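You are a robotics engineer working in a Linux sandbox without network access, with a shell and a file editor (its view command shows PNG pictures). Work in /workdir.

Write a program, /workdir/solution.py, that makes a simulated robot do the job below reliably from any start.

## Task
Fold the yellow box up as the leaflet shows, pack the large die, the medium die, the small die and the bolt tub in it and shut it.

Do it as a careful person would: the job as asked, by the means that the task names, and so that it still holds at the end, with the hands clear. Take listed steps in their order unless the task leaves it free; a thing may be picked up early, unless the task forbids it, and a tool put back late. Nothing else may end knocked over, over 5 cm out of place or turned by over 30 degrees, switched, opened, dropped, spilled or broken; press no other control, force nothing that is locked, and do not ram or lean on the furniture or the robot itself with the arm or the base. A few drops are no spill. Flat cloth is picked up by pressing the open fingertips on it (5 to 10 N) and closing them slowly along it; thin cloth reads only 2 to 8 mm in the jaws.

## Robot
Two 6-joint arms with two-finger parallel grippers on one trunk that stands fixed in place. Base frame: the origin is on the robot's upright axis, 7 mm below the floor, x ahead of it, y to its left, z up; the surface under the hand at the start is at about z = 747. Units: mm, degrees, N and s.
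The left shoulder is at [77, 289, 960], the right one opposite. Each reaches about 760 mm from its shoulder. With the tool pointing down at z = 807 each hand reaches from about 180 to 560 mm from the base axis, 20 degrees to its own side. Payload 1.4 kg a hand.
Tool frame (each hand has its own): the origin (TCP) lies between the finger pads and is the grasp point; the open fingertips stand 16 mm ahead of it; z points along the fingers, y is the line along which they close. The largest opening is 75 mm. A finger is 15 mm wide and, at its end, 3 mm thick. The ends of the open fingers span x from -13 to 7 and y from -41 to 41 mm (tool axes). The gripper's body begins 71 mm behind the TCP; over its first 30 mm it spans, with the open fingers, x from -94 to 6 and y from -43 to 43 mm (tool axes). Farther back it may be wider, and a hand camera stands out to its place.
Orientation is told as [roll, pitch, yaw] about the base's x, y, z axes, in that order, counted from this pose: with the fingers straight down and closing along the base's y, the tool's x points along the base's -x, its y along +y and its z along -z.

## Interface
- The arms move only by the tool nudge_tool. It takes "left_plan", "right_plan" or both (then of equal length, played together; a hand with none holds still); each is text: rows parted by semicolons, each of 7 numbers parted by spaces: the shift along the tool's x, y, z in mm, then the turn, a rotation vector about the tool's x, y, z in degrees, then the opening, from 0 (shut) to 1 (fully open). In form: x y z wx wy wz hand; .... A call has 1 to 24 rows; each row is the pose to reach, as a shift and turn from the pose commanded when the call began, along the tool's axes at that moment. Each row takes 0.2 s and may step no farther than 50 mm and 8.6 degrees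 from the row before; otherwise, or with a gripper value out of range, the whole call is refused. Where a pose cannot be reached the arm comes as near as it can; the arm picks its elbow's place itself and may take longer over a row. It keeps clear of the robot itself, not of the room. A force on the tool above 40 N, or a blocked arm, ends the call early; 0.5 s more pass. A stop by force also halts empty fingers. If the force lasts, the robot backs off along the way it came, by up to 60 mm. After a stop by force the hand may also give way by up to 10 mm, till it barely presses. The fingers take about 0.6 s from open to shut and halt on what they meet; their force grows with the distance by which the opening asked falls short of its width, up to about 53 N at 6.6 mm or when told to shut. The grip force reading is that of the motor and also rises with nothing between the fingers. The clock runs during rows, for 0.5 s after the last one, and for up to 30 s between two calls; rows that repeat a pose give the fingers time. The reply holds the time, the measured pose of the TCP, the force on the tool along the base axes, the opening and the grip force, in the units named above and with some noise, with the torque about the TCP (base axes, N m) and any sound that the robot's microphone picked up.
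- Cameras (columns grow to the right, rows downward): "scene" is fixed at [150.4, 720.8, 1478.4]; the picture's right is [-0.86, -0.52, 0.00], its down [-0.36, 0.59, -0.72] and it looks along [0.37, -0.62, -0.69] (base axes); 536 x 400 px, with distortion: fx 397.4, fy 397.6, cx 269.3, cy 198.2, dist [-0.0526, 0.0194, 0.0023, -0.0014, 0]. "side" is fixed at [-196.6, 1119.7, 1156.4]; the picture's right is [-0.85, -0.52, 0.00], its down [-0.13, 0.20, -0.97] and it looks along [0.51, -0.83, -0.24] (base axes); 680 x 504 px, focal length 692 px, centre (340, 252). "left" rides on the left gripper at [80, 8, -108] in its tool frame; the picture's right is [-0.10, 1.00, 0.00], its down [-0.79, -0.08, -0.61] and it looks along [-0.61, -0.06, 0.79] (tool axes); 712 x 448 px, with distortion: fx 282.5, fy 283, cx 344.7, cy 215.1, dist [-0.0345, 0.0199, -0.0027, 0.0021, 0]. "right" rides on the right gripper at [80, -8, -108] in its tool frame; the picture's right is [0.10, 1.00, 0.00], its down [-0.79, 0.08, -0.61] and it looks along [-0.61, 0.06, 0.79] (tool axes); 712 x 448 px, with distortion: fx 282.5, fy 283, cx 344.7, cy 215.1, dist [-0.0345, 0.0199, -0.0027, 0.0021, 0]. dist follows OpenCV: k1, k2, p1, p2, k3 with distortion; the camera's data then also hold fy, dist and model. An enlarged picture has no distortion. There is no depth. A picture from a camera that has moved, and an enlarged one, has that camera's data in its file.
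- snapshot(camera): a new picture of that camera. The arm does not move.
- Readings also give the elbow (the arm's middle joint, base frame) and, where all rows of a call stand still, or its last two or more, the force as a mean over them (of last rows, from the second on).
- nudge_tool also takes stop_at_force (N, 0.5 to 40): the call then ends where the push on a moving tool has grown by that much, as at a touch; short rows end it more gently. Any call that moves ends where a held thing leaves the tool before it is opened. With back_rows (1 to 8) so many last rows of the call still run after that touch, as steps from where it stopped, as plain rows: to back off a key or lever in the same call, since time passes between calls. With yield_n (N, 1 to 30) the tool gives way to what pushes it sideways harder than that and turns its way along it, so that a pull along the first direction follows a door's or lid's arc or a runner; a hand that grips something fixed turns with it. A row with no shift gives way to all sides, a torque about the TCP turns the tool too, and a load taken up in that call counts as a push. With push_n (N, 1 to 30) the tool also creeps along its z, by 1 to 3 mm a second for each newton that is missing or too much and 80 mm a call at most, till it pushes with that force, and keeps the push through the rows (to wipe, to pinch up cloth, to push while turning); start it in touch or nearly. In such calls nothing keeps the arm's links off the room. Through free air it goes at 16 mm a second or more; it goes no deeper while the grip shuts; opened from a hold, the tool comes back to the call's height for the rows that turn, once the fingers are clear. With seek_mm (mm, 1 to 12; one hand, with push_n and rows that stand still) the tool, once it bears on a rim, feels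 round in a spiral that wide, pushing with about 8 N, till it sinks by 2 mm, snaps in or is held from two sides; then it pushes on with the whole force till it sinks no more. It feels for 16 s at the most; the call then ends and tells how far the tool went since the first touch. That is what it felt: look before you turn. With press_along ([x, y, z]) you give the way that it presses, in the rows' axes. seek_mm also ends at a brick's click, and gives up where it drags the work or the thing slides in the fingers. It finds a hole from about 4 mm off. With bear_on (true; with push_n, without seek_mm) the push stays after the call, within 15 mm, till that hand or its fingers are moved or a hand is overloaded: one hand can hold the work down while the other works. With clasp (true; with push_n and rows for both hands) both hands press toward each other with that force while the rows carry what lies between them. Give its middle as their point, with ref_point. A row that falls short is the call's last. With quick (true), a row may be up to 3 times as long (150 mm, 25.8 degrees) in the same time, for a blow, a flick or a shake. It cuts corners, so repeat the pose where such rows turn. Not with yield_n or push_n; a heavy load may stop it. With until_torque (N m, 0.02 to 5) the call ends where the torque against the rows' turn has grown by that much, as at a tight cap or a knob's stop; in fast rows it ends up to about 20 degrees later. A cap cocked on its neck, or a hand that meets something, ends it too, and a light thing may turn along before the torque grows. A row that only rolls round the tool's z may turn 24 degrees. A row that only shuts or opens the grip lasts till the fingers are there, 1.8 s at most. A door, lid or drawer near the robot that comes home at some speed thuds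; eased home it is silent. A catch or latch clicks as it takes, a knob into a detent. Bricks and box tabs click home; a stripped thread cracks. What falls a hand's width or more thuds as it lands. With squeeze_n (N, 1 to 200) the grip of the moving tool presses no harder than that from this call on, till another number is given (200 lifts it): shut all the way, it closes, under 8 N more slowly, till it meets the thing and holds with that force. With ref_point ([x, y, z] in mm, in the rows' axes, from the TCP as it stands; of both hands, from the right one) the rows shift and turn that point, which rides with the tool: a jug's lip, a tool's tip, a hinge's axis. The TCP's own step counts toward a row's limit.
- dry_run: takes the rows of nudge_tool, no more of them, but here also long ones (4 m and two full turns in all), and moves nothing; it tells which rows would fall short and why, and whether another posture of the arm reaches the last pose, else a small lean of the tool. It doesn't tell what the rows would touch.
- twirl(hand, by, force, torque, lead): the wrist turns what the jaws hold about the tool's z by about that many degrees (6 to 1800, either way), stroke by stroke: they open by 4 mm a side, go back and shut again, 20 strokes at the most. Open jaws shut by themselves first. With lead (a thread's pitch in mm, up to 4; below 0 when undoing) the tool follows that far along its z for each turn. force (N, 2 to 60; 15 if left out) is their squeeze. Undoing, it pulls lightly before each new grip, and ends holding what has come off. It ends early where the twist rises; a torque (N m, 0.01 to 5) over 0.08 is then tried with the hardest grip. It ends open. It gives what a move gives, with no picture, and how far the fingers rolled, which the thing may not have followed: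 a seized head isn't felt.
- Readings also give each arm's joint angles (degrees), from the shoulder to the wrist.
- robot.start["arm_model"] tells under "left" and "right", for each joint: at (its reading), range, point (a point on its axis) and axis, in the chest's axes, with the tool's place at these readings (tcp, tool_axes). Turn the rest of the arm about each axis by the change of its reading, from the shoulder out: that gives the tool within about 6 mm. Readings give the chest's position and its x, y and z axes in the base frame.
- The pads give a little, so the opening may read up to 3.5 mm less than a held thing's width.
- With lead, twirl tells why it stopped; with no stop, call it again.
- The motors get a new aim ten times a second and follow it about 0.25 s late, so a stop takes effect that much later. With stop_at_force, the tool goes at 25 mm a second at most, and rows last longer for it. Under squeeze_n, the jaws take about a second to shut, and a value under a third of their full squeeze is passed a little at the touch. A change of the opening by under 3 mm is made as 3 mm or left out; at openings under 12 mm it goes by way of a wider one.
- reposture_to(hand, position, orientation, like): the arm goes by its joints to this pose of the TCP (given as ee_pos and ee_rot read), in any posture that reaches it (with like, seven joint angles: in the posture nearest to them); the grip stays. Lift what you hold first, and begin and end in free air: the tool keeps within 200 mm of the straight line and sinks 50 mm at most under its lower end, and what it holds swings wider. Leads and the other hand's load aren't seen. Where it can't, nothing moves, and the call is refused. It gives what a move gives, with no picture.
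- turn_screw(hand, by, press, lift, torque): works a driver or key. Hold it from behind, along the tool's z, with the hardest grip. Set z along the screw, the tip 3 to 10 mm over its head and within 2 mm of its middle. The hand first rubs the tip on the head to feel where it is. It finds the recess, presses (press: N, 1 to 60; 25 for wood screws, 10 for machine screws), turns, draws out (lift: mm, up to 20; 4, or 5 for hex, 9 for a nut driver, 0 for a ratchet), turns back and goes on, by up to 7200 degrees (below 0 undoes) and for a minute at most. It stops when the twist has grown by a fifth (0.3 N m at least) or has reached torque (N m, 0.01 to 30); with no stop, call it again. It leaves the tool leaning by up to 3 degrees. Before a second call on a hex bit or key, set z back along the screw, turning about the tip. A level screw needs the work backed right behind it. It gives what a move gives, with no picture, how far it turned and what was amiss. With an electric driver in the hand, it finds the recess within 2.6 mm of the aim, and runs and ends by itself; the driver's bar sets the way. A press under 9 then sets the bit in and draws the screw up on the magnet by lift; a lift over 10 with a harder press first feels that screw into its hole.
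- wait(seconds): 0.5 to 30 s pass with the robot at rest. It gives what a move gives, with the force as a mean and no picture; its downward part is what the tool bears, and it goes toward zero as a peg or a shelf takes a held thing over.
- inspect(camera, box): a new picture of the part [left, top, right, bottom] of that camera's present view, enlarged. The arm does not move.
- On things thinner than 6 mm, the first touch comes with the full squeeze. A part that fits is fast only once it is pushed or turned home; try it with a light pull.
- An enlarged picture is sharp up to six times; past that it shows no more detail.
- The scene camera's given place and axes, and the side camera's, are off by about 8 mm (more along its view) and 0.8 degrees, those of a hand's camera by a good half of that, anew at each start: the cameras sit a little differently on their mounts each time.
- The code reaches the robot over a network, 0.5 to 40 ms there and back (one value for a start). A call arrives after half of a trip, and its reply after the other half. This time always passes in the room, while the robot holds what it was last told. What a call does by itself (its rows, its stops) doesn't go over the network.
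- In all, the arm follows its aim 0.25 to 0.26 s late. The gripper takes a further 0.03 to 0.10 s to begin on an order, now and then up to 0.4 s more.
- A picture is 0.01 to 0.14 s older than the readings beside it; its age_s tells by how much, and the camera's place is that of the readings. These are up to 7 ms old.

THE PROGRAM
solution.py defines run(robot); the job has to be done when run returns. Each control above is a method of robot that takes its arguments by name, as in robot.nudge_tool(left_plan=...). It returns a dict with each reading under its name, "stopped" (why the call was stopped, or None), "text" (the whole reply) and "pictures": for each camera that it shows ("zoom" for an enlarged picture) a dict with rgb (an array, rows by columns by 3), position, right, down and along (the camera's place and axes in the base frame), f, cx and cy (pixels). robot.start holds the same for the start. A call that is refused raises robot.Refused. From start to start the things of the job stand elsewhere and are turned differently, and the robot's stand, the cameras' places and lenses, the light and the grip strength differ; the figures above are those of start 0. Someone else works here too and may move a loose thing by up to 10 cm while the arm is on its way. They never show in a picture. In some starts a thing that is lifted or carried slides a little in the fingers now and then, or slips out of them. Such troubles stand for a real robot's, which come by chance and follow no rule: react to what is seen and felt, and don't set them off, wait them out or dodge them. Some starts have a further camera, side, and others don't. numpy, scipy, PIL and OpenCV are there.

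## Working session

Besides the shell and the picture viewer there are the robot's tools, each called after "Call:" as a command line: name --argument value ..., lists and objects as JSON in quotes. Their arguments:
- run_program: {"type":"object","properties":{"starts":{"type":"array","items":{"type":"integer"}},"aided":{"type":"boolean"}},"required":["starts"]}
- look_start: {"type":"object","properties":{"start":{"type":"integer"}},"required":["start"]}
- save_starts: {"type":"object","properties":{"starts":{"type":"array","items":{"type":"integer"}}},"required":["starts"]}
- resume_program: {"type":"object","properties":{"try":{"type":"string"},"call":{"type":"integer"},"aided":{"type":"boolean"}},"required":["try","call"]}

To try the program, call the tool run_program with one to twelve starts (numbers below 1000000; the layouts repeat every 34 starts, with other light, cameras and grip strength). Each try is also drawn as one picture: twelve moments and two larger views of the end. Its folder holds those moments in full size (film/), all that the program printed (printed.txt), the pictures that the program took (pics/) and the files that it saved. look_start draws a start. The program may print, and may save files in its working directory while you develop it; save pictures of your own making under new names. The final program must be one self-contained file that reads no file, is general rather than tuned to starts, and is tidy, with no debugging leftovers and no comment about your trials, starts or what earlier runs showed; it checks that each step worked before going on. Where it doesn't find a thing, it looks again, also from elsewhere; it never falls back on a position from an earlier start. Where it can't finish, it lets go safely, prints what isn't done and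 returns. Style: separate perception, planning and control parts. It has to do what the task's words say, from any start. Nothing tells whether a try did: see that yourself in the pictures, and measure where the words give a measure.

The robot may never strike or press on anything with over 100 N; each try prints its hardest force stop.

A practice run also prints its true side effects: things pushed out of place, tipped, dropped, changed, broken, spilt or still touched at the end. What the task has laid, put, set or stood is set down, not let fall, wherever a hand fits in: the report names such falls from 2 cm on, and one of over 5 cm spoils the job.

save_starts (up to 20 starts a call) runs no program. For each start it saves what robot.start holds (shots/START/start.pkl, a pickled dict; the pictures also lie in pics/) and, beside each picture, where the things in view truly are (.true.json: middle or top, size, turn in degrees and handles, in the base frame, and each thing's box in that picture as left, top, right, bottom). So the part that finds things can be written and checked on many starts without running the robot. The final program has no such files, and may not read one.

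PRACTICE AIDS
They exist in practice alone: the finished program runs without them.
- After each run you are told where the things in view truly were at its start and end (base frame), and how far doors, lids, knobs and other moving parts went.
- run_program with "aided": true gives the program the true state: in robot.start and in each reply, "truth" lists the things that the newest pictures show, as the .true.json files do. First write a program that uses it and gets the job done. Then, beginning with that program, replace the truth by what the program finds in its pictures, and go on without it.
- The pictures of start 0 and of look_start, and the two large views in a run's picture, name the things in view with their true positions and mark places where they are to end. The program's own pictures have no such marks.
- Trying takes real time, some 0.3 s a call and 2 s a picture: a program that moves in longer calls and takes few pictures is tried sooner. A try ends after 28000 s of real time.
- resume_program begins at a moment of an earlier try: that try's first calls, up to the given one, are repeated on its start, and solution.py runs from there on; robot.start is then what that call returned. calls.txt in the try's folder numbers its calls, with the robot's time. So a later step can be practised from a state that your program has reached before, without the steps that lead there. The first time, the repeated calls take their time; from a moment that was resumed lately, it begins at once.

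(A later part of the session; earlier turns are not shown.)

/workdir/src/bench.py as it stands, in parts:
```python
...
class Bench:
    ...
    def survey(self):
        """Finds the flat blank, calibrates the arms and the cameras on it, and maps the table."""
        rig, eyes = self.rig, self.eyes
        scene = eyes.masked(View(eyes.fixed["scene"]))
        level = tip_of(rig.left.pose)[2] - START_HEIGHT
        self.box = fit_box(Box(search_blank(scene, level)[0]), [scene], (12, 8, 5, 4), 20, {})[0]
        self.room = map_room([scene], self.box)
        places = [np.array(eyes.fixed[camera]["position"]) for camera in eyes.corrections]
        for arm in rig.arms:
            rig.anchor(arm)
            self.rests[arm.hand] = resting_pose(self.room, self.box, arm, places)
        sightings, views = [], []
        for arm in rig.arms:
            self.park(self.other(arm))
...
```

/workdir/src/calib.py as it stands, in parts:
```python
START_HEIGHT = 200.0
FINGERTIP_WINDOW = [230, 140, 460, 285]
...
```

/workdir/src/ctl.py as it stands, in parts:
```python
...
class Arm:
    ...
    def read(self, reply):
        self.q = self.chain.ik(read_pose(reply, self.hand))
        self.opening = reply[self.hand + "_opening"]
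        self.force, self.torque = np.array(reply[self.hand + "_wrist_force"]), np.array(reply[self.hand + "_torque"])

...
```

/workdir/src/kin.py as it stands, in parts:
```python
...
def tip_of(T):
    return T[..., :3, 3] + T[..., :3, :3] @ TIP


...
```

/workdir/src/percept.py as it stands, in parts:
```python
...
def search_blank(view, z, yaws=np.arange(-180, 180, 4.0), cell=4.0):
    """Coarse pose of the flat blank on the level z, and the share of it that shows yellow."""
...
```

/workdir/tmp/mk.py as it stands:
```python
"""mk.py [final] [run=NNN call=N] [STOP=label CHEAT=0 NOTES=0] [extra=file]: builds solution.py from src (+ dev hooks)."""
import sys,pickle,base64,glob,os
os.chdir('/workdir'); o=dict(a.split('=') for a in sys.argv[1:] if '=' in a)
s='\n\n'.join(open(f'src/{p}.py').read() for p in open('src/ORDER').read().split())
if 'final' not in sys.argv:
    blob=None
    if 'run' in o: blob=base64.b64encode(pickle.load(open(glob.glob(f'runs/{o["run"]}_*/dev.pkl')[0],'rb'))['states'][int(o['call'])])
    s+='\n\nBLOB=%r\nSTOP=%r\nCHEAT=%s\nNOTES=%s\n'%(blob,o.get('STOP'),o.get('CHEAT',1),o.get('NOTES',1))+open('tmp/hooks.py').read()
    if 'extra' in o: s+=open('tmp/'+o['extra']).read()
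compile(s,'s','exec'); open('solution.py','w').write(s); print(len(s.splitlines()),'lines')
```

```bash
cd /workdir && sed -i 's/^START_HEIGHT = 200.0/ROUGH_LEVEL = 742.0/' src/calib.py && python3 - <<'E'
s=open('src/bench.py').read()
s=s.replace("        level = tip_of(rig.left.pose)[2] - START_HEIGHT\n","").replace("search_blank(scene, level)","search_blank(scene, ROUGH_LEVEL)")
open('src/bench.py','w').write(s)
E
python3 tmp/mk.py
```

```text
1867 lines
```

Call:
run_program --starts '[21,26]' --aided true

```text
start 21: the program ran to its end; ended at 546 s after 297 calls; force stops 0; side effects: none; picture: runs/099_start21/film.png
truly, at the start (base frame, mm): yellow box middle [431.0, 101.0, 747.0], turned 10.0 degrees; large die middle [468.0, -178.0, 762.0], turned -132.0 degrees; yellow box inside top [431.0, 102.0, 748.0], turned 10.0 degrees; medium die middle [274.0, -77.0, 760.0], turned 166.0 degrees; small die middle [359.0, -219.0, 759.0], turned 170.0 degrees; bolt tub middle [445.0, -95.0, 761.0], turned 6.0 degrees; yellow box left side middle [322.0, 82.0, 747.0], turned to 0.0 degrees (shut 90.0, open 0.0); yellow box left back ear middle [306.0, 176.0, 747.0], turned to 0.0 degrees (shut 90.0, open 0.0); yellow box left front ear middle [339.0, -14.0, 747.0], turned to -0.0 degrees (shut 90.0, open 0.0); yellow box back wall middle [415.0, 195.0, 747.0], turned to -0.0 degrees (shut 90.0, open 0.0); yellow box front wall middle [448.0, 6.0, 747.0], turned to -0.0 degrees (shut 90.0, open 0.0); yellow box wall top middle [452.0, -21.0, 747.0], turned to -0.0 degrees (shut 90.0, open 0.0); yellow box left lid wing middle [300.0, 270.0, 747.0], turned to 0.0 degrees (shut 90.0, open 0.0); yellow box inner wall middle [457.0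, -47.0, 747.0], turned to 0.0 degrees (shut 90.0, open 0.0); yellow box lid middle [399.0, 284.0, 747.0], turned to -0.0 degrees (shut 90.0, open 0.0); yellow box right side middle [540.0, 120.0, 747.0], turned to 0.0 degrees (shut 90.0, open 0.0)
truly, at the end (base frame, mm): yellow box middle [400.0, 121.0, 747.0], turned -20.0 degrees; large die middle [468.0, -178.0, 762.0], turned -132.0 degrees; yellow box inside top [400.0, 122.0, 748.0], turned -20.0 degrees; medium die middle [274.0, -77.0, 760.0], turned 166.0 degrees; small die middle [359.0, -219.0, 759.0], turned 170.0 degrees; bolt tub middle [445.0, -95.0, 761.0], turned 6.0 degrees; yellow box left front ear middle [318.0, 76.0, 776.0], turned to 87.6 degrees (shut 90.0, open 0.0); yellow box inner wall middle [350.0, -21.0, 748.0], turned to 0.5 degrees (shut 90.0, open 0.0); yellow box wall top middle [359.0, 5.0, 747.0], turned to 0.4 degrees (shut 90.0, open 0.0); yellow box front wall middle [368.0, 30.0, 747.0], turned to 0.3 degrees (shut 90.0, open 0.0); yellow box left side middle [314.0, 151.0, 771.0], turned to 78.8 degrees (shut 90.0, open 0.0); yellow box right front ear middle [454.0, -2.0, 770.0], turned to -0.6 degrees (shut 90.0, open 0.0); yellow box left lid wing middle [369.0, 332.0, 747.0], turned to 0.0 degrees (shut 90.0, open 0.0); yellow box left back ear middle [362.0, 208.0, 776.0], turned to 87.5 degrees (shut 90.0, open 0.0); yellow box right side middle [486.0, 90.0, 771.0], turned to 78.4 degrees (shut 90.0, open 0.0); yellow box lid flap middle [491.0, 377.0, 747.0], turned to 0.1 degrees (shut 90.0, open 0.0)
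truly, parts that move: yellow box left side turns from 90 (shut) to 0 (open) degrees: 0 at the start, 0 to 137.3 on the way, 78.8 at the end; yellow box left back ear turns from 90 (shut) to 0 (open) degrees: 0 at the start, -5.4 to 165 on the way, 87.5 at the end; yellow box left front ear turns from 90 (shut) to 0 (open) degrees: -0 at the start, -5.5 to 164.9 on the way, 87.6 at the end; yellow box back wall turns from 90 (shut) to 0 (open) degrees: -0 at the start, -1.3 to 0.4 on the way, -0.1 at the end; yellow box front wall turns from 90 (shut) to 0 (open) degrees: -0 at the start, -1.6 to 0.4 on the way, 0.3 at the end; yellow box wall top turns from 90 (shut) to 0 (open) degrees: -0 at the start, -0.3 to 0.4 on the way, 0.4 at the end; yellow box left lid wing turns from 90 (shut) to 0 (open) degrees: 0 at the start, 0 to 0.1 on the way, 0 at the end; yellow box inner wall turns from 90 (shut) to 0 (open) degrees: 0 at the start, 0 to 0.8 on the way, 0.5 at the end
Trying again: ["right hand out of reach, approached as far as the arm can: row 24 (row 24: the arm would meet the robot's bo
CRASH  **options)
           ~~~~~~~~~^^^^^^^^^^^^^^^^^
  File "solution.py", line 1296, in send
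    raise Hindered(stopped + str(short))
<run_path>.Hindered: ["right hand out of reach, approached as far as the arm can: row 1 (row 1: the arm would meet the robot's body; short by 9.0 mm and 2.0 degrees)"]

start 26: the program ran to its end; ended at 586 s after 313 calls; force stops 0; side effects: none; picture: runs/099_start26/film.png
truly, at the start (base frame, mm): yellow box middle [409.0, 171.0, 751.0], turned 5.0 degrees; large die middle [427.0, -46.0, 766.0], turned 68.0 degrees; yellow box inside top [409.0, 173.0, 752.0], turned 5.0 degrees; medium die middle [373.0, -154.0, 764.0], turned 149.0 degrees; small die middle [546.0, -152.0, 763.0], turned -156.0 degrees; bolt tub middle [293.0, -68.0, 765.0], turned -179.0 degrees; yellow box left front ear middle [306.0, 65.0, 751.0], turned to -0.0 degrees (shut 90.0, open 0.0); yellow box left side middle [298.0, 162.0, 751.0], turned to 0.0 degrees (shut 90.0, open 0.0); yellow box inner wall middle [421.0, 22.0, 751.0], turned to 0.0 degrees (shut 90.0, open 0.0); yellow box front wall middle [417.0, 76.0, 751.0], turned to -0.0 degrees (shut 90.0, open 0.0); yellow box wall top middle [419.0, 48.0, 751.0], turned to -0.0 degrees (shut 90.0, open 0.0); yellow box left back ear middle [291.0, 257.0, 751.0], turned to 0.0 degrees (shut 90.0, open 0.0); yellow box back wall middle [401.0, 267.0, 751.0], turned to -0.0 degrees (shut 90.0, open 0.0); yellow box right front ear middle [527.0, 83.0, 751.0], turned to -0.0 degrees (shut 90.0, open 0.0); yellow box left lid wing middle [293.0, 352.0, 751.0], turned to 0.0 degrees (shut 90.0, open 0.0); yellow box right side middle [519.0, 180.0, 751.0], turned to 0.0 degrees (shut 90.0, open 0.0)
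truly, at the end (base frame, mm): yellow box middle [389.0, 172.0, 751.0], turned 7.0 degrees; large die middle [427.0, -46.0, 766.0], turned 68.0 degrees; yellow box inside top [389.0, 174.0, 752.0], turned 7.0 degrees; medium die middle [373.0, -154.0, 764.0], turned 149.0 degrees; bolt tub middle [293.0, -68.0, 765.0], turned -179.0 degrees; yellow box left side middle [298.0, 161.0, 775.0], turned to 78.3 degrees (shut 90.0, open 0.0); yellow box left back ear middle [317.0, 234.0, 780.0], turned to 87.1 degrees (shut 90.0, open 0.0); yellow box left front ear middle [309.0, 65.0, 774.0], turned to -0.3 degrees (shut 90.0, open 0.0); yellow box front wall middle [400.0, 77.0, 751.0], turned to 0.1 degrees (shut 90.0, open 0.0); yellow box back wall middle [378.0, 267.0, 751.0], turned to 0.0 degrees (shut 90.0, open 0.0); yellow box wall top middle [403.0, 50.0, 751.0], turned to -0.2 degrees (shut 90.0, open 0.0); yellow box right back ear middle [446.0, 248.0, 780.0], turned to 88.7 degrees (shut 90.0, open 0.0); yellow box right side middle [480.0, 183.0, 774.0], turned to 77.2 degrees (shut 90.0, open 0.0); yellow box inner wall middle [406.0, 23.0, 751.0], turned to 0.2 degrees (shut 90.0, open 0.0); yellow box right front ear middle [492.0, 86.0, 774.0], turned to -0.3 degrees (shut 90.0, open 0.0); yellow box left lid wing middle [268.0, 348.0, 751.0], turned to 0.0 degrees (shut 90.0, open 0.0)
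truly, parts that move: yellow box left front ear turns from 90 (shut) to 0 (open) degrees: -0 at the start, -6.7 to -0 on the way, -0.3 at the end; yellow box left side turns from 90 (shut) to 0 (open) degrees: 0 at the start, 0 to 137.8 on the way, 78.3 at the end; yellow box inner wall turns from 90 (shut) to 0 (open) degrees: 0 at the start, 0 to 1.7 on the way, 0.2 at the end; yellow box front wall turns from 90 (shut) to 0 (open) degrees: -0 at the start, -3.3 to 0.5 on the way, 0.1 at the end; yellow box wall top turns from 90 (shut) to 0 (open) degrees: -0 at the start, -0.2 to 0.8 on the way, -0.2 at the end; yellow box left back ear turns from 90 (shut) to 0 (open) degrees: 0 at the start, -6.6 to 163.6 on the way, 87.1 at the end; yellow box back wall turns from 90 (shut) to 0 (open) degrees: -0 at the start, -0.6 to 0.9 on the way, 0 at the end; yellow box right front ear turns from 90 (shut) to 0 (open) degrees: -0 at the start, -6.8 to -0 on the way, -0.3 at the end
Not done: the far_side does not fold
```

```bash
cd /workdir; for d in $(ls runs | sort -n | tail -2); do echo "## $d"; cut -c1-200 runs/$d/dev.txt | head -70; done
```

```text
## 099_start21
mount left True [-4.6 -3.2 -1.4]
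mount right False [0. 0. 0.]
mount right False [0. 0. 0.]
mount right False [0. 0. 0.]
mount right False [0. 0. 0.]
mount right False [0. 0. 0.]
mount right False [0. 0. 0.]
mount right False [0. 0. 0.]
survey #47 t=70 wall 69 14 rms [1.4 0.9 1.7 0.2 0.2 0.2] ['scene', 'side'] [417.1  98.4 744.1] 10
  frame off [-13.9  -2.6  -1.4]
#47 t=70/69 near_side l (0, -1, 10) 
  see#63 (417,98,10) ns=18 agree 0.97/907
#63 t=97/95 near_side l (0, -1, 10) 
  see#74 (417,98,10) ns=30 agree 0.97/886
#74 t=115/115 near_side l (0, -1, 10) 
  see#85 (417,98,10) ns=-42 nfe=-35 nbe=-40 agree 0.76/718 TRUE ns=55 nfe=0 nbe=0 SEEN ns=-42 nfe=-35 nbe=-40
#85 t=134/138 near_side l (0, -1, 10) 
  see#96 (417,98,10) ns=-60 nfe=-40 nbe=-35 agree 0.77/706 TRUE ns=73 nfe=-1 nbe=-1 SEEN ns=-60 nfe=-40 nbe=-35
#96 t=154/162 near_side l (0, -1, 10) 
  see#107 (417,98,10) ns=-57 nfe=-32 nbe=-36 agree 0.77/719 TRUE ns=78 nfe=-1 nbe=-1 SEEN ns=-57 nfe=-32 nbe=-36
#107 t=175/184 far_side l (40, 1, -10) 
  see#123 (417,99,10) fs=17 agree 0.87/905
#123 t=202/212 far_side l (40, 1, -10) 
  see#135 (416,99,10) fs=27 agree 0.87/886
#135 t=223/233 far_side l (40, 1, -10) 
  see#145 (415,99,10) fs=34 agree 0.87/887
#145 t=242/254 far_side l (40, 1, -10) 
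  see#157 (415,99,10) fs=67 ffe=-0 fbe=-1 agree 0.85/827
#157 t=263/280 far_side l (40, 1, -10) 
  see#169 (414,99,10) fs=76 ffe=-1 fbe=-0 agree 0.86/811
#169 t=285/303 far_side l (40, 1, -10) 
  see#181 (414,100,10) fs=79 ffe=-1 fbe=-1 agree 0.87/818
#181 t=306/327 far_back_ear l (1, 0, 168.0) pin [ -55. -152.] tilt 0
  see#187 (414,99,10)  agree 0.78/487
  see#200 (414,99,10) fbe=84 agree 0.83/693
#201 t=350/391 far_side l (40, 1, -10) 
  see#215 (411,99,11) fs=79 ffe=-1 fbe=29 agree 0.84/762 TRUE fbe=85 SEEN fbe=29
#215 t=379/422 near_front_ear r (-1, 24, 168.0) pin [ 55. 225.] tilt 0
  see#224 (411,99,10)  agree 0.83/586
  see#234 (411,99,11) nfe=94 agree 0.85/722 TRUE nfe=88 SEEN nfe=94
#235 t=419/473 near_back_ear l (-1, 24, 168.0) pin [   0. -152.] tilt 10
  see#240 (411,99,11)  agree 0.84/499 TRUE nfe=88 SEEN nfe=93
  see#249 (410,99,11) nbe=87 agree 0.88/579
#250 t=447/513 near_side l (40, -1, 0) 
  see#262 (413,99,11) ns=-61 nfe=-60 nbe=-49 agree 0.75/610 TRUE ns=79 nfe=88 nbe=88 SEEN ns=-61 nfe=-60 nbe=-49
#262 t=471/539 far_back_ear l (1, 0, 168.0) pin [ -55. -152.] tilt 0
  see#268 (413,99,11)  agree 0.85/498
  see#278 (413,99,11) fbe=91 agree 0.87/705
#279 t=507 carry l to (385,120,-20)
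  see#293 (386,118,-20)  agree 0.86/734
#293 t=532/616 far_front_ear l (1, 0, 168.0) pin [ -55. -152.] tilt 30
PRINT #295 Trying again: ["right hand out of reach, approached as far as the arm can: row 24 (row 24: the arm would meet the robot's body; short by 7.0 mm and 1.0 degrees)"]
: old(R)
         ~~~^^^
  File "solution.py", line 1744, in run
    work_through(bench, folding_stages(bench))
    ~~~~~~~~~~~~^^^^^^^^^^^^^^^^^^^^^^^^^^^^^^
  File "solution.py", line 1735, in work_through
    bench.let_go()
    ~~~~~~~~~~~~^^
  File "solution.py", line 1440, in let_go
    self.rig.play({arm: [(q, grip, np.zeros(6)) for q in [arm.q] * 3 + list(np.linspace(arm.q, end, 7))]}, squeeze_n=200)
    ~~~~~~~~~~~~~^^^^^^^^^^^^^^^^^^^^^^^^^^^^^^^^^^^^^^^^^^^^^^^^^^^^^^^^^^^^^^^^^^^^^^^^^^^^^^^^^^^^^^^^^^^^^^^^^^^^^^^^
  File "solution.py", line 1331, in play
    return self.send(rows, **options)
           ~~~~~~~~~^^^^^^^^^^^^^^^^^
  File "solution.py", line 1296, in send
    raise Hindered(stopped + str(short))
<run_path>.Hindered: ["right hand out of reach, approached as far as the arm can: row 1 (row 1: the arm would meet the robot's body; short by 9.0 mm and 2.0 degrees)"]

## 099_start26
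mount left False [0. 0. 0.]
mount left False [0. 0. 0.]
mount left False [0. 0. 0.]
mount left False [0. 0. 0.]
mount left False [0. 0. 0.]
mount left False [0. 0. 0.]
mount left False [0. 0. 0.]
mount right False [0. 0. 0.]
mount right False [0. 0. 0.]
mount right False [0. 0. 0.]
mount right False [0. 0. 0.]
mount right False [0. 0. 0.]
mount right False [0. 0. 0.]
mount right False [0. 0. 0.]
survey #52 t=75 wall 74 14 rms [0.9 0.9 1.3 0.2 0.3 0.2] ['scene', 'side'] [401.5 166.9 748.2] 4
  frame off [-7.5 -4.1 -1.3]
#52 t=75/75 near_side l (0, -1, 0) 
  see#69 (401,167,4) ns=0 agree 0.98/939
#69 t=103/101 near_side l (0, -1, 0) 
  see#87 (402,167,4) ns=17 agree 0.98/902
#87 t=127/126 far_side l (40, -1, 0) 
  see#104 (401,167,5) fs=14 agree 0.98/920
#104 t=159/156 near_side l (0, -1, 0) 
  see#116 (402,167,4) ns=30 agree 0.98/864
#116 t=185/178 near_side l (0, -1, 0) 
  see#126 (401,167,4) ns=-50 nfe=-48 nbe=-21 agree 0.79/704 TRUE ns=60 nfe=0 nbe=0 SEEN ns=-50 nfe=-48 nbe=-21
#126 t=204/199 near_side l (0, -1, 0) 
  see#137 (401,167,4) ns=-56 nfe=-45 nbe=-19 agree 0.80/716 TRUE ns=72 nfe=-1 nbe=-1 SEEN ns=-56 nfe=-45 nbe=-19
#137 t=223/221 near_side l (0, -1, 0) 
  see#148 (401,167,4) ns=-58 nfe=-70 nbe=-18 agree 0.79/720 TRUE ns=78 nfe=-0 nbe=-0 SEEN ns=-58 nfe=-70 nbe=-18
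#148 t=243/245 far_side l (40, -1, 0) 
  see#161 (400,167,5) fs=25 agree 0.97/855
#161 t=272/274 far_side l (40, -1, 0) 
  see#172 (398,167,5) fs=32 agree 0.96/828
#172 t=292/298 far_side l (40, -1, 0) 
  see#185 (398,167,5) fs=67 ffe=0 fbe=-1 agree 0.96/772
#185 t=315/324 far_side l (40, -1, 0) 
  see#198 (398,167,5) fs=78 ffe=-0 fbe=-1 agree 0.96/801
#198 t=338/351 far_back_ear l (1, 0, 168.0) pin [ -55. -152.] tilt 0
  see#205 (398,167,5)  agree 0.96/544
  see#218 (398,167,5) fbe=83 agree 0.97/719
#219 t=384/417 far_side l (40, -1, 0) 
  see#232 (393,167,5) fs=79 ffe=-0 fbe=-25 agree 0.88/791 moved 5/0 TRUE fbe=82 SEEN fbe=-25
#232 t=411/446 far_back_ear l (1, 0, 168.0) pin [ -55. -152.] tilt 0
  see#240 (393,167,5)  agree 0.96/553
  see#250 (390,168,6) fbe=82 agree 0.97/724
#251 t=451/498 far_side l (0, 1, 0) 
  see#265 (383,168,6) fs=79 ffe=-0 fbe=3 agree 0.93/815 moved 7/0 TRUE fbe=84 SEEN fbe=3
#265 t=481/530 far_back_ear l (1, 0, 168.0) pin [ -55. -152.] tilt 0
  see#272 (383,168,6)  agree 0.96/554
  see#284 (382,168,6) fbe=89 agree 0.96/712
#285 t=523/590 near_back_ear l (-1, 0, 168.0) pin [   0. -152.] tilt 10
  see#291 (382,168,6)  agree 0.96/596
  see#301 (382,168,6) nbe=87 agree 0.95/619
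#302 t=560/644 near_side l (0, -1, 0) 
  see#313 (382,168,6) ns=-56 nfe=-52 nbe=-35 agree 0.77/644 TRUE ns=78 nfe=-0 nbe=87 SEEN ns=-56 nfe=-52 nbe=-35
PRINT #313 Not done: the far_side does not fold
END #313 t=586 wall 671
```

```bash
cd /workdir && cat src/ORDER && wc -l src/* && ls runs | tail -8
```

```text
kin cam blank shape percept track table calib plan ways ctl bench folding job
    1 src/ORDER
  136 src/bench.py
  126 src/blank.py
   55 src/calib.py
   66 src/cam.py
  191 src/ctl.py
  166 src/folding.py
   87 src/job.py
  172 src/kin.py
   56 src/percept.py
  109 src/plan.py
   80 src/shape.py
   60 src/table.py
  136 src/track.py
  280 src/ways.py
 1721 total
093_start10
094_start10
095_start10
096_start10
097_start10
098_start10
099_start21
099_start26
```

```bash
cd /workdir && cat src/kin.py src/cam.py src/blank.py src/shape.py
```

```text
import re
from itertools import product

import cv2
import numpy as np
from scipy.ndimage import distance_transform_edt
from scipy.spatial import cKDTree
from scipy.spatial.transform import Rotation

TOOL_DOWN = np.diag([-1.0, 1.0, -1.0])
JOINTS = [0, 1, 3, 4, 5, 6]
TIP = np.array([0.0, 0.0, 16.0])
JAWS = 75.0


def rot(axis, degrees):
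    """Rotation matrix about an axis ('x', 'y', 'z' or a vector)."""
    a = np.eye(3)["xyz".index(axis)] if isinstance(axis, str) else np.asarray(axis, float) / np.linalg.norm(axis)
    k = np.array([[0, -a[2], a[1]], [a[2], 0, -a[0]], [-a[1], a[0], 0]])
    t = np.radians(degrees)
    return np.eye(3) + np.sin(t) * k + (1 - np.cos(t)) * k @ k


def rotvec(R):
    return Rotation.from_matrix(R).as_rotvec()


def from_rotvec(v):
    return Rotation.from_rotvec(v).as_matrix()


def pose(R=np.eye(3), p=(0, 0, 0)):
    T = np.eye(4)
    T[:3, :3], T[:3, 3] = R, p
    return T


def inv(T):
    return pose(T[:3, :3].T, -T[:3, :3].T @ T[:3, 3])


def apply(T, points):
    return np.asarray(points, float) @ T[:3, :3].T + T[:3, 3]


def blend(A, B, s):
    R = A[:3, :3] @ from_rotvec(s * rotvec(A[:3, :3].T @ B[:3, :3]))
    return pose(R, (1 - s) * A[:3, 3] + s * B[:3, 3])


def gap(A, B):
    """Distance (mm) and angle (degrees) between two poses."""
    return np.linalg.norm(A[:3, 3] - B[:3, 3]), np.degrees(np.linalg.norm(rotvec(A[:3, :3].T @ B[:3, :3])))


def level_pose(x, y, z, yaw):
    return pose(rot("z", yaw), (x, y, z))


def yaw_of(T):
    return np.degrees(np.arctan2(T[..., 1, 0], T[..., 0, 0]))


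def above(T, height):
    return pose(p=(0, 0, height)) @ T


def nudged(x):
    """Pose of a small turn (degrees) and shift (mm)."""
    return pose(from_rotvec(np.radians(x[:3])), x[3:6])


def tip_of(T):
    return T[..., :3, 3] + T[..., :3, :3] @ TIP


def poses_of(R, places, at=TIP):
    """Stacks of poses from orientations and the places of a point of theirs, the fingertips unless another is named."""
    p = np.asarray(places) - R @ np.asarray(at)
    T = np.tile(np.eye(4), p.shape[:-1] + (1, 1))
    T[..., :3, :3], T[..., :3, 3] = R, p
    return T


def read_pose(reply, hand):
    R = Rotation.from_euler("xyz", reply[hand + "_ee_rot"], degrees=True).as_matrix() @ TOOL_DOWN
    return pose(R, reply[hand + "_ee_pos"])


def sind(degrees):
    return np.sin(np.radians(degrees))


def cosd(degrees):
    return np.cos(np.radians(degrees))


def angle_about(axis, a, b):
    """The turn (degrees) about an axis that takes direction a to b."""
    return np.degrees(np.arctan2(np.cross(a, b) @ axis, (a * b).sum(-1) - (a @ axis) * (b @ axis)))


def unit(v):
    return v / (np.linalg.norm(v, axis=-1, keepdims=True) + 1e-12)


def turned(R, v):
    return (R @ np.asarray(v)[..., None])[..., 0]


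class Chain:
    """Kinematics of one arm in the base frame; angles in degrees. Takes single poses or stacks of them."""

    def __init__(self, start, hand):
        m = start["arm_model"][hand]
        chest = pose(np.array(start["chest axes"], float).T, start["chest position"])
        self.home = np.array(m["at"], float)[JOINTS]
        self.low, self.high = np.array(m["range"], float)[JOINTS].T
        self.points = apply(chest, np.array(m["point"])[JOINTS])
        axes = np.array(m["axis"], float)[JOINTS] @ chest[:3, :3].T
        self.axes = axes / np.linalg.norm(axes, axis=1)[:, None]
        self.tool = chest @ pose(Rotation.from_matrix(np.array(m["tool_axes"]).T).as_matrix(), m["tcp"])
        self.cross = np.array([[[0, -a[2], a[1]], [a[2], 0, -a[0]], [-a[1], a[0], 0]] for a in self.axes])
        self.cross2 = self.cross @ self.cross
        self.wrist = self.points[5] + self.axes[5] * ((self.points[4] - self.points[5]) @ self.axes[5])

    def turn(self, joint, degrees):
        t = np.radians(degrees)[..., None, None]
        return np.eye(3) + np.sin(t) * self.cross[joint] + (1 - np.cos(t)) * self.cross2[joint]

    def frames(self, q):
        """What carries each link from its place at the start to its place at q."""
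        R = self.turn(slice(None), np.asarray(q) - self.home)
        steps = np.tile(np.eye(4), R.shape[:-2] + (1, 1))
        steps[..., :3, :3] = R
        steps[..., :3, 3] = self.points - turned(R, self.points)
        steps = np.moveaxis(steps, -3, 0)
        for i in range(1, 6):
            steps[i] = steps[i - 1] @ steps[i]
        return steps

    def fk(self, q):
        return self.frames(q)[-1] @ self.tool

    def fk_jacobian(self, q):
        """Tool pose, and its change (mm, radians) per radian of each joint."""
        F = self.frames(q)
        T = F[-1] @ self.tool
        w = turned(F[:, :3, :3], self.axes)
        p = turned(F[:, :3, :3], self.points) + F[:, :3, 3]
        return T, np.vstack([np.cross(w, T[:3, 3] - p).T, w.T])

    def ik(self, T):
        """Joint angles for a tool pose, in closed form; they lie outside their ranges where it is out of reach."""
        a, p = self.axes, self.points
        G = T @ inv(self.tool)
        wrist = turned(G[..., :3, :3], self.wrist) + G[..., :3, 3] - p[0]
        swing = angle_about(a[0], self.wrist - p[0], wrist)
        back = self.turn(0, -swing)
        R, wrist = back @ G[..., :3, :3], turned(back, wrist) + p[0]
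        along, rest = turned(R, a[5]), angle_about(a[4], a[1], a[5])
        swivel = np.sign(rest) * np.degrees(np.arccos(np.clip(along @ a[1], -1, 1))) - rest
        pitch = angle_about(a[1], turned(self.turn(4, swivel), a[5]), along)
        roll = angle_about(a[5], a[4], turned(self.turn(4, -swivel) @ self.turn(1, -pitch) @ R, a[4]))
        plane = a[0] + 1j * np.cross(a[1], a[0])
        upper, fore = (p[2] - p[1]) @ plane, (p[3] - p[2]) @ plane
        span = (wrist - p[1]) @ plane - (self.wrist - p[3]) @ plane * np.exp(1j * np.radians(pitch))
        bend = np.arccos(np.clip((abs(span) ** 2 - abs(upper) ** 2 - abs(fore) ** 2) / (2 * abs(upper * fore)), -1, 1))
        elbow = np.sign(np.angle(fore / upper)) * bend - np.angle(fore / upper)
        shoulder, elbow = np.degrees([np.angle(span / (upper + fore * np.exp(1j * elbow))), elbow])
        q = self.home + np.stack([swing, shoulder, elbow, pitch - shoulder - elbow, swivel, roll], -1)
        return (q + 180) % 360 - 180
class View:
    """One picture with its lens and the camera's pose (x right, y down, z along)."""

    def __init__(self, picture):
        self.rgb = np.ascontiguousarray(picture["rgb"])
        self.smooth = cv2.GaussianBlur(self.rgb.astype(np.float32), (0, 0), 0.7)
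        self.height, self.width = self.rgb.shape[:2]
        self.f = np.array([picture["f"], picture.get("fy", picture["f"])], float)
        self.centre = np.array([picture["cx"], picture["cy"]], float) - 0.5
        self.dist = np.array(picture.get("dist", np.zeros(5)), float)
        axes = np.array([picture["right"], picture["down"], picture["along"]], float).T
        self.pose = pose(Rotation.from_matrix(axes).as_matrix(), picture["position"])
        self.hidden = np.zeros((self.height, self.width), np.uint8)
        self.spread = np.repeat([0.03, 0.3], 3)

    def hide(self, centres, radii):
        """Marks the pixels that these balls cover."""
        depths = apply(inv(self.pose), centres)[:, 2]
        for pixel, radius, depth in zip(self.project(centres), radii, depths):
            if depth > radius + 25:
                cv2.circle(self.hidden, tuple(np.rint(pixel).astype(int).tolist()), int(radius / depth * self.f[0]), 1, -1)

    def sees(self, points, margin=3):
        """Whether points lie in the picture, with neither an arm nor the trunk before them."""
        pixels, eye = self.project(points), self.pose[:3, 3]
        share = (points[..., 0] - TRUNK_FRONT) / np.maximum(points[..., 0] - eye[0], 1e-3)
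        over_trunk = (eye[0] > TRUNK_FRONT) | (points[..., 2] + share * (eye[2] - points[..., 2]) > TRUNK_TOP)
        return self.inside(pixels, margin) & (sample(self.hidden, pixels) == 0) & over_trunk

    def distort(self, xy):
        k1, k2, p1, p2, k3 = self.dist
        x, y = xy[..., 0], xy[..., 1]
        r2 = np.minimum(x * x + y * y, 4.0)
        k = 1 + r2 * (k1 + r2 * (k2 + r2 * k3))
        return np.stack([x * k + 2 * p1 * x * y + p2 * (r2 + 2 * x * x),
                         y * k + p1 * (r2 + 2 * y * y) + 2 * p2 * x * y], -1)

    def project(self, points):
        """Pixels of base-frame points; far outside the picture for those behind the camera."""
        p = apply(inv(self.pose), points)
        z = p[..., 2:]
        return np.where(z > 5, self.distort(p[..., :2] / np.maximum(z, 5)) * self.f + self.centre, -1e4)

    def rays(self, pixels):
        seen = (np.asarray(pixels, float) - self.centre) / self.f
        xy = seen.copy()
        for _ in range(12):
            xy += seen - self.distort(xy)
        return unit(np.concatenate([xy, np.ones_like(xy[..., :1])], -1) @ self.pose[:3, :3].T)

    def on_level(self, pixels, z):
        d = self.rays(pixels)
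        return self.pose[:3, 3] + d * ((z - self.pose[2, 3]) / np.minimum(d[..., 2:], -1e-3))

    def inside(self, pixels, margin=0):
        return ((pixels >= margin) & (pixels <= np.array([self.width, self.height]) - 1 - margin)).all(-1)


def sample(image, pixels):
    """Bilinear values of an image at an array of pixels."""
    p = np.asarray(pixels, np.float32).reshape(-1, 2)
    pad = 1000 - len(p) % 1000
    p = np.concatenate([p, np.zeros((pad, 2), np.float32)]).reshape(-1, 1000, 2)
    out = cv2.remap(image, p, None, cv2.INTER_LINEAR, borderMode=cv2.BORDER_REPLICATE)
    out = out.reshape((-1,) + image.shape[2:])
    return out[:len(out) - pad].reshape(np.shape(pixels)[:-1] + image.shape[2:])
CARD = 3.0


def mirrored(half):
    return half + [(-x, y) for x, y in reversed(half)]


def blank_panels():
    """name -> (parent, point on the crease, axis that folds it up, outline), all in the flat blank."""
    panels = {
        "floor": (None, (0, 0), (1, 0), mirrored([(86.5, -71.5), (86.5, 71.5)])),
        "front": ("floor", (0, -71.5), (-1, 0), mirrored([(88, -119.6), (88, -71.5)])),
        "top": ("front", (0, -119.6), (-1, 0), mirrored([(84, -126.4), (84, -119.6)])),
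        "inner": ("top", (0, -126.4), (-1, 0), mirrored([(29.5, -172.7), (32, -175.6), (62.5, -175.6), (65, -172.7),
                                                          (81.1, -172.7), (84, -126.4)])),
        "back": ("floor", (0, 71.5), (1, 0), mirrored([(86.5, 71.5), (86.5, 119.6)])),
        "lid": ("back", (0, 119.6), (1, 0), mirrored([(82.8, 119.6), (82.8, 252.7)])),
        "flap": ("lid", (0, 252.7), (1, 0), mirrored([(77.7, 252.7), (65.6, 292.7)])),
    }
    one_side = {
        "side": ("floor", (86.5, 0), (0, -1), [(86.5, -68.1), (134.7, -68.1), (134.7, 68.1), (86.5, 68.1)]),
        "front_ear": ("side", (0, -68.1), (-1, 0), [(89.5, -128.3), (122.8, -128.3), (132.8, -108.2), (132.8, -68.1),
                                                    (89.5, -68.1)]),
        "back_ear": ("side", (0, 68.1), (1, 0), [(89.5, 68.1), (132.8, 68.1), (132.8, 103.9), (122.7, 123.9),
                                                 (89.5, 123.9)]),
        "wing": ("lid", (82, 0), (0, -1), [(82, 125.5), (90.1, 127.7), (99.2, 133.8), (110.2, 147.3), (122.1, 169.7),
                                           (122.1, 230.8), (82, 246.4)]),
    }
    for label, s in (("near_", -1), ("far_", 1)):
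        for name, (parent, (x, y), (ax, ay), outline) in one_side.items():
            panels[label + name] = (label + parent if parent == "side" else parent, (s * x, y), (ax, s * ay),
                                    [(s * a, b) for a, b in outline][::s])
    return panels


PANELS = blank_panels()
NAMES = list(PANELS)
SLOTS = [[(a, -67.3), (a, -62.8), (b, -62.8), (b, -67.3)] for a, b in ((29, 66), (-66, -29))]


def panel_poses(folds):
    """For each panel, what carries its points from the flat blank to where they are at these fold angles."""
    poses = {}
    for name, (parent, point, axis, _) in PANELS.items():
        R, p = rot([*axis, 0], folds.get(name, 0.0)), np.array([*point, CARD / 2])
        poses[name] = (poses[parent] if parent else np.eye(4)) @ pose(R, p - R @ p)
    return poses


def panel_map():
    """Which panel covers each half millimetre of the flat blank, counted from 1."""
    labels = np.zeros((1000, 600), np.uint8)
    for number, panel in enumerate(PANELS.values(), 1):
        cv2.fillPoly(labels, [np.rint((np.array(panel[3]) + [150, 190]) * 32).astype(np.int32)], number, shift=4)
    return labels


PANEL_MAP = panel_map()


def panel_at(points):
    """Index of the panel at points of the flat blank; -1 beside it."""
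    cells = np.clip(np.rint((points + [150, 190]) * 2), 0, [599, 999]).astype(int)
    return PANEL_MAP[cells[..., 1], cells[..., 0]].astype(int) - 1


def rims(step=3.5):
    """Points along the panels' rims: their panel, the panel beyond them, their place and their outward normal."""
    outlines = list(enumerate(np.array(panel[3]) for panel in PANELS.values())) + [(0, np.array(slot)) for slot in SLOTS]
    found = []
    for k, (index, outline) in enumerate(outlines):
        for a, b in zip(outline, np.roll(outline, -1, 0)):
            length = np.linalg.norm(b - a)
            normal = np.array([b[1] - a[1], a[0] - b[0]]) / length
            for p in a + np.outer(np.arange(2, length - 1.9, step) / length, b - a) if length > 7 else []:
                found.append((index, panel_at(p + normal) if k < len(PANELS) else -1, [*p, CARD / 2], [*normal, 0]))
    return [np.array(column) for column in zip(*found)]


RIM_PANEL, RIM_BEYOND, RIM_POINT, RIM_NORMAL = rims()


def lineage(name):
    return [name] + lineage(PANELS[name][0]) if name else []


def carried_by(*creases):
    """The panels that move when these creases fold."""
    return [name for name in PANELS if set(creases) & set(lineage(name))]


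def panel_points(step=6.0):
    """Points that cover each panel of the flat blank."""
    points = {}
    for name, (_, _, _, outline) in PANELS.items():
        outline = np.array(outline, np.float32)
        xs, ys = (np.linspace(a, b, int((b - a) / step) + 2) for a, b in zip(outline.min(0), outline.max(0)))
        points[name] = np.array([(x, y, CARD / 2) for x in xs for y in ys
                                 if cv2.pointPolygonTest(outline, (float(x), float(y)), True) > -1])
    return points


PANEL_POINTS = panel_points()


class Box:
    """Where the box lies, and the angle of each crease. Its x runs from the near to the far side, its y to the lid."""

    def __init__(self, T, folds=None):
        self.pose, self.folds = T, {**dict.fromkeys(PANELS, 0.0), **(folds or {})}
        self.panels = {name: T @ P for name, P in panel_poses(self.folds).items()}

    def folded(self, folds):
        return Box(self.pose, {**self.folds, **folds})

    def moved(self, T):
        return Box(T, self.folds)

    def points(self, without=()):
        return np.vstack([apply(T, PANEL_POINTS[name]) for name, T in self.panels.items() if name not in without])

    def clearance(self, balls, without=()):
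        """From balls to the parts of the box that stand up."""
        points = self.points(without)
        points = np.vstack([points[points[:, 2] > self.pose[2, 3] + 8], np.zeros(3)])
        return (np.minimum(cKDTree(points).query(balls[0], distance_upper_bound=120)[0], 120) - balls[1]).min(-1)
TRUNK_FRONT, TRUNK_TOP = 183.0, 858.0
FINGER_SECTIONS = ((14.5, -6, 3), (3, -15, 4.5), (-9, -26, 6.5), (-23, -43, 12), (-37, -64, 18), (-52, -90, 24))


def hand_balls(opening, hand):
    """The gripper as balls (x, y, z, radius) in the tool frame."""
    fingers = [(x, s * (opening + thick) / 2, z, thick / 2) for s in (-1, 1) for z, back, thick in FINGER_SECTIONS
               for x in np.linspace(6 - thick / 2, back + thick / 2, 2 + int(-back / 20))]
    body = [(x, y, -72, 13) for x in (-83, -58, -32, -6) for y in (-28, 0, 28)]
    motor = [(-43, 0, z, 28) for z in (-100, -125, -150, -175)]
    camera = [(x, 0, -125, 8) for x in (0, 25, 50)] + [(80, 8 if hand == "left" else -8, -120, 17)]
    return np.array(fingers + body + motor + camera, float)


def arm_balls(arm, q, opening, as_read=False):
    """Centres and radii of the balls that fill an arm: where it truly is, or where its motors read it to be."""
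    chain = arm.chain
    F = chain.frames(q if as_read else q + arm.offset)
    shoulder, elbow, wrist, swivel = (turned(F[i][..., :3, :3], chain.points[i]) + F[i][..., :3, 3] for i in (1, 2, 3, 4))
    links = [swivel, (swivel + wrist) / 2, wrist] + [wrist + (elbow - wrist) * s for s in np.linspace(0.15, 1, 7)]
    links += [elbow + (shoulder - elbow) * s for s in np.linspace(0.2, 1, 5)]
    hand, T = hand_balls(opening, arm.hand), F[-1] @ chain.tool
    centres = hand[:, :3] @ np.swapaxes(T[..., :3, :3], -1, -2) + T[..., None, :3, 3]
    return np.concatenate([centres, np.stack(links, -2)], -2), np.r_[hand[:, 3], 47, 44, 55, [45] * 12]


def trunk_clearance(balls):
    centres, radii = balls
    return (np.maximum(centres[..., 0] - TRUNK_FRONT, centres[..., 2] - TRUNK_TOP) - radii).min(-1)


def clearance(balls, others):
    """Least gap between each posture's balls and all the other balls."""
    (a, ra), (b, rb) = balls, others
    b, rb = b.reshape(-1, 3).astype(np.float32), np.broadcast_to(rb, b.shape[:-1]).ravel().astype(np.float32)
    a = a.astype(np.float32)
    squared = (a * a).sum(-1)[..., None] - 2 * a @ b.T + (b * b).sum(-1)
    return ((np.sqrt(np.abs(squared)) - rb).min(-1) - ra).min(-1)


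def arm_clearance(arm, q, opening, other, other_q, other_opening):
    """Gap between postures of one arm and all given postures of the other, both truly and as the robot reckons it."""
    return np.minimum(*(clearance(arm_balls(arm, q, opening, as_read), arm_balls(other, other_q, other_opening, as_read))
                        for as_read in (False, True)))


class Room:
    """A map of the table and of what stands on it, other than the box."""
    CELL = 6.0
    CORNER = np.array([0.0, -720.0])
    CELLS = np.stack(np.meshgrid(np.arange(170), np.arange(260), indexing="ij"), -1) * CELL + CORNER

    def __init__(self, level, table, fixtures):
        self.level, self.fixtures = level, fixtures
        self.inset = (distance_transform_edt(table) - distance_transform_edt(~table)) * self.CELL
        self.place_items([])

    def place_items(self, items):
        self.items, self.heights = items, self.fixtures.copy()
        for item in items:
            covered = np.linalg.norm(self.CELLS - item.place, axis=-1) < item.radius
            self.heights[covered] = np.maximum(self.heights[covered], item.height)
        free = self.heights[..., None] <= np.arange(70) * self.CELL
        free[0, 0] = False
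        self.field = ((distance_transform_edt(free) - 0.5) * self.CELL).astype(np.float32)

    def cells_of(self, points):
        cells = np.rint((points - np.r_[self.CORNER, self.level][:points.shape[-1]]) / self.CELL).astype(int)
        return tuple(np.moveaxis(np.clip(cells, 0, np.array(self.field.shape[:points.shape[-1]]) - 1), -1, 0))

    def distance(self, points):
        """From points to the nearest thing on the table."""
        return self.field[self.cells_of(points)]

    def support(self, points):
        """How far inside the table's edge these points lie."""
        return self.inset[self.cells_of(points[..., :2])]

    def clearance(self, balls):
        return (self.distance(balls[0]) - balls[1]).min(-1)
```

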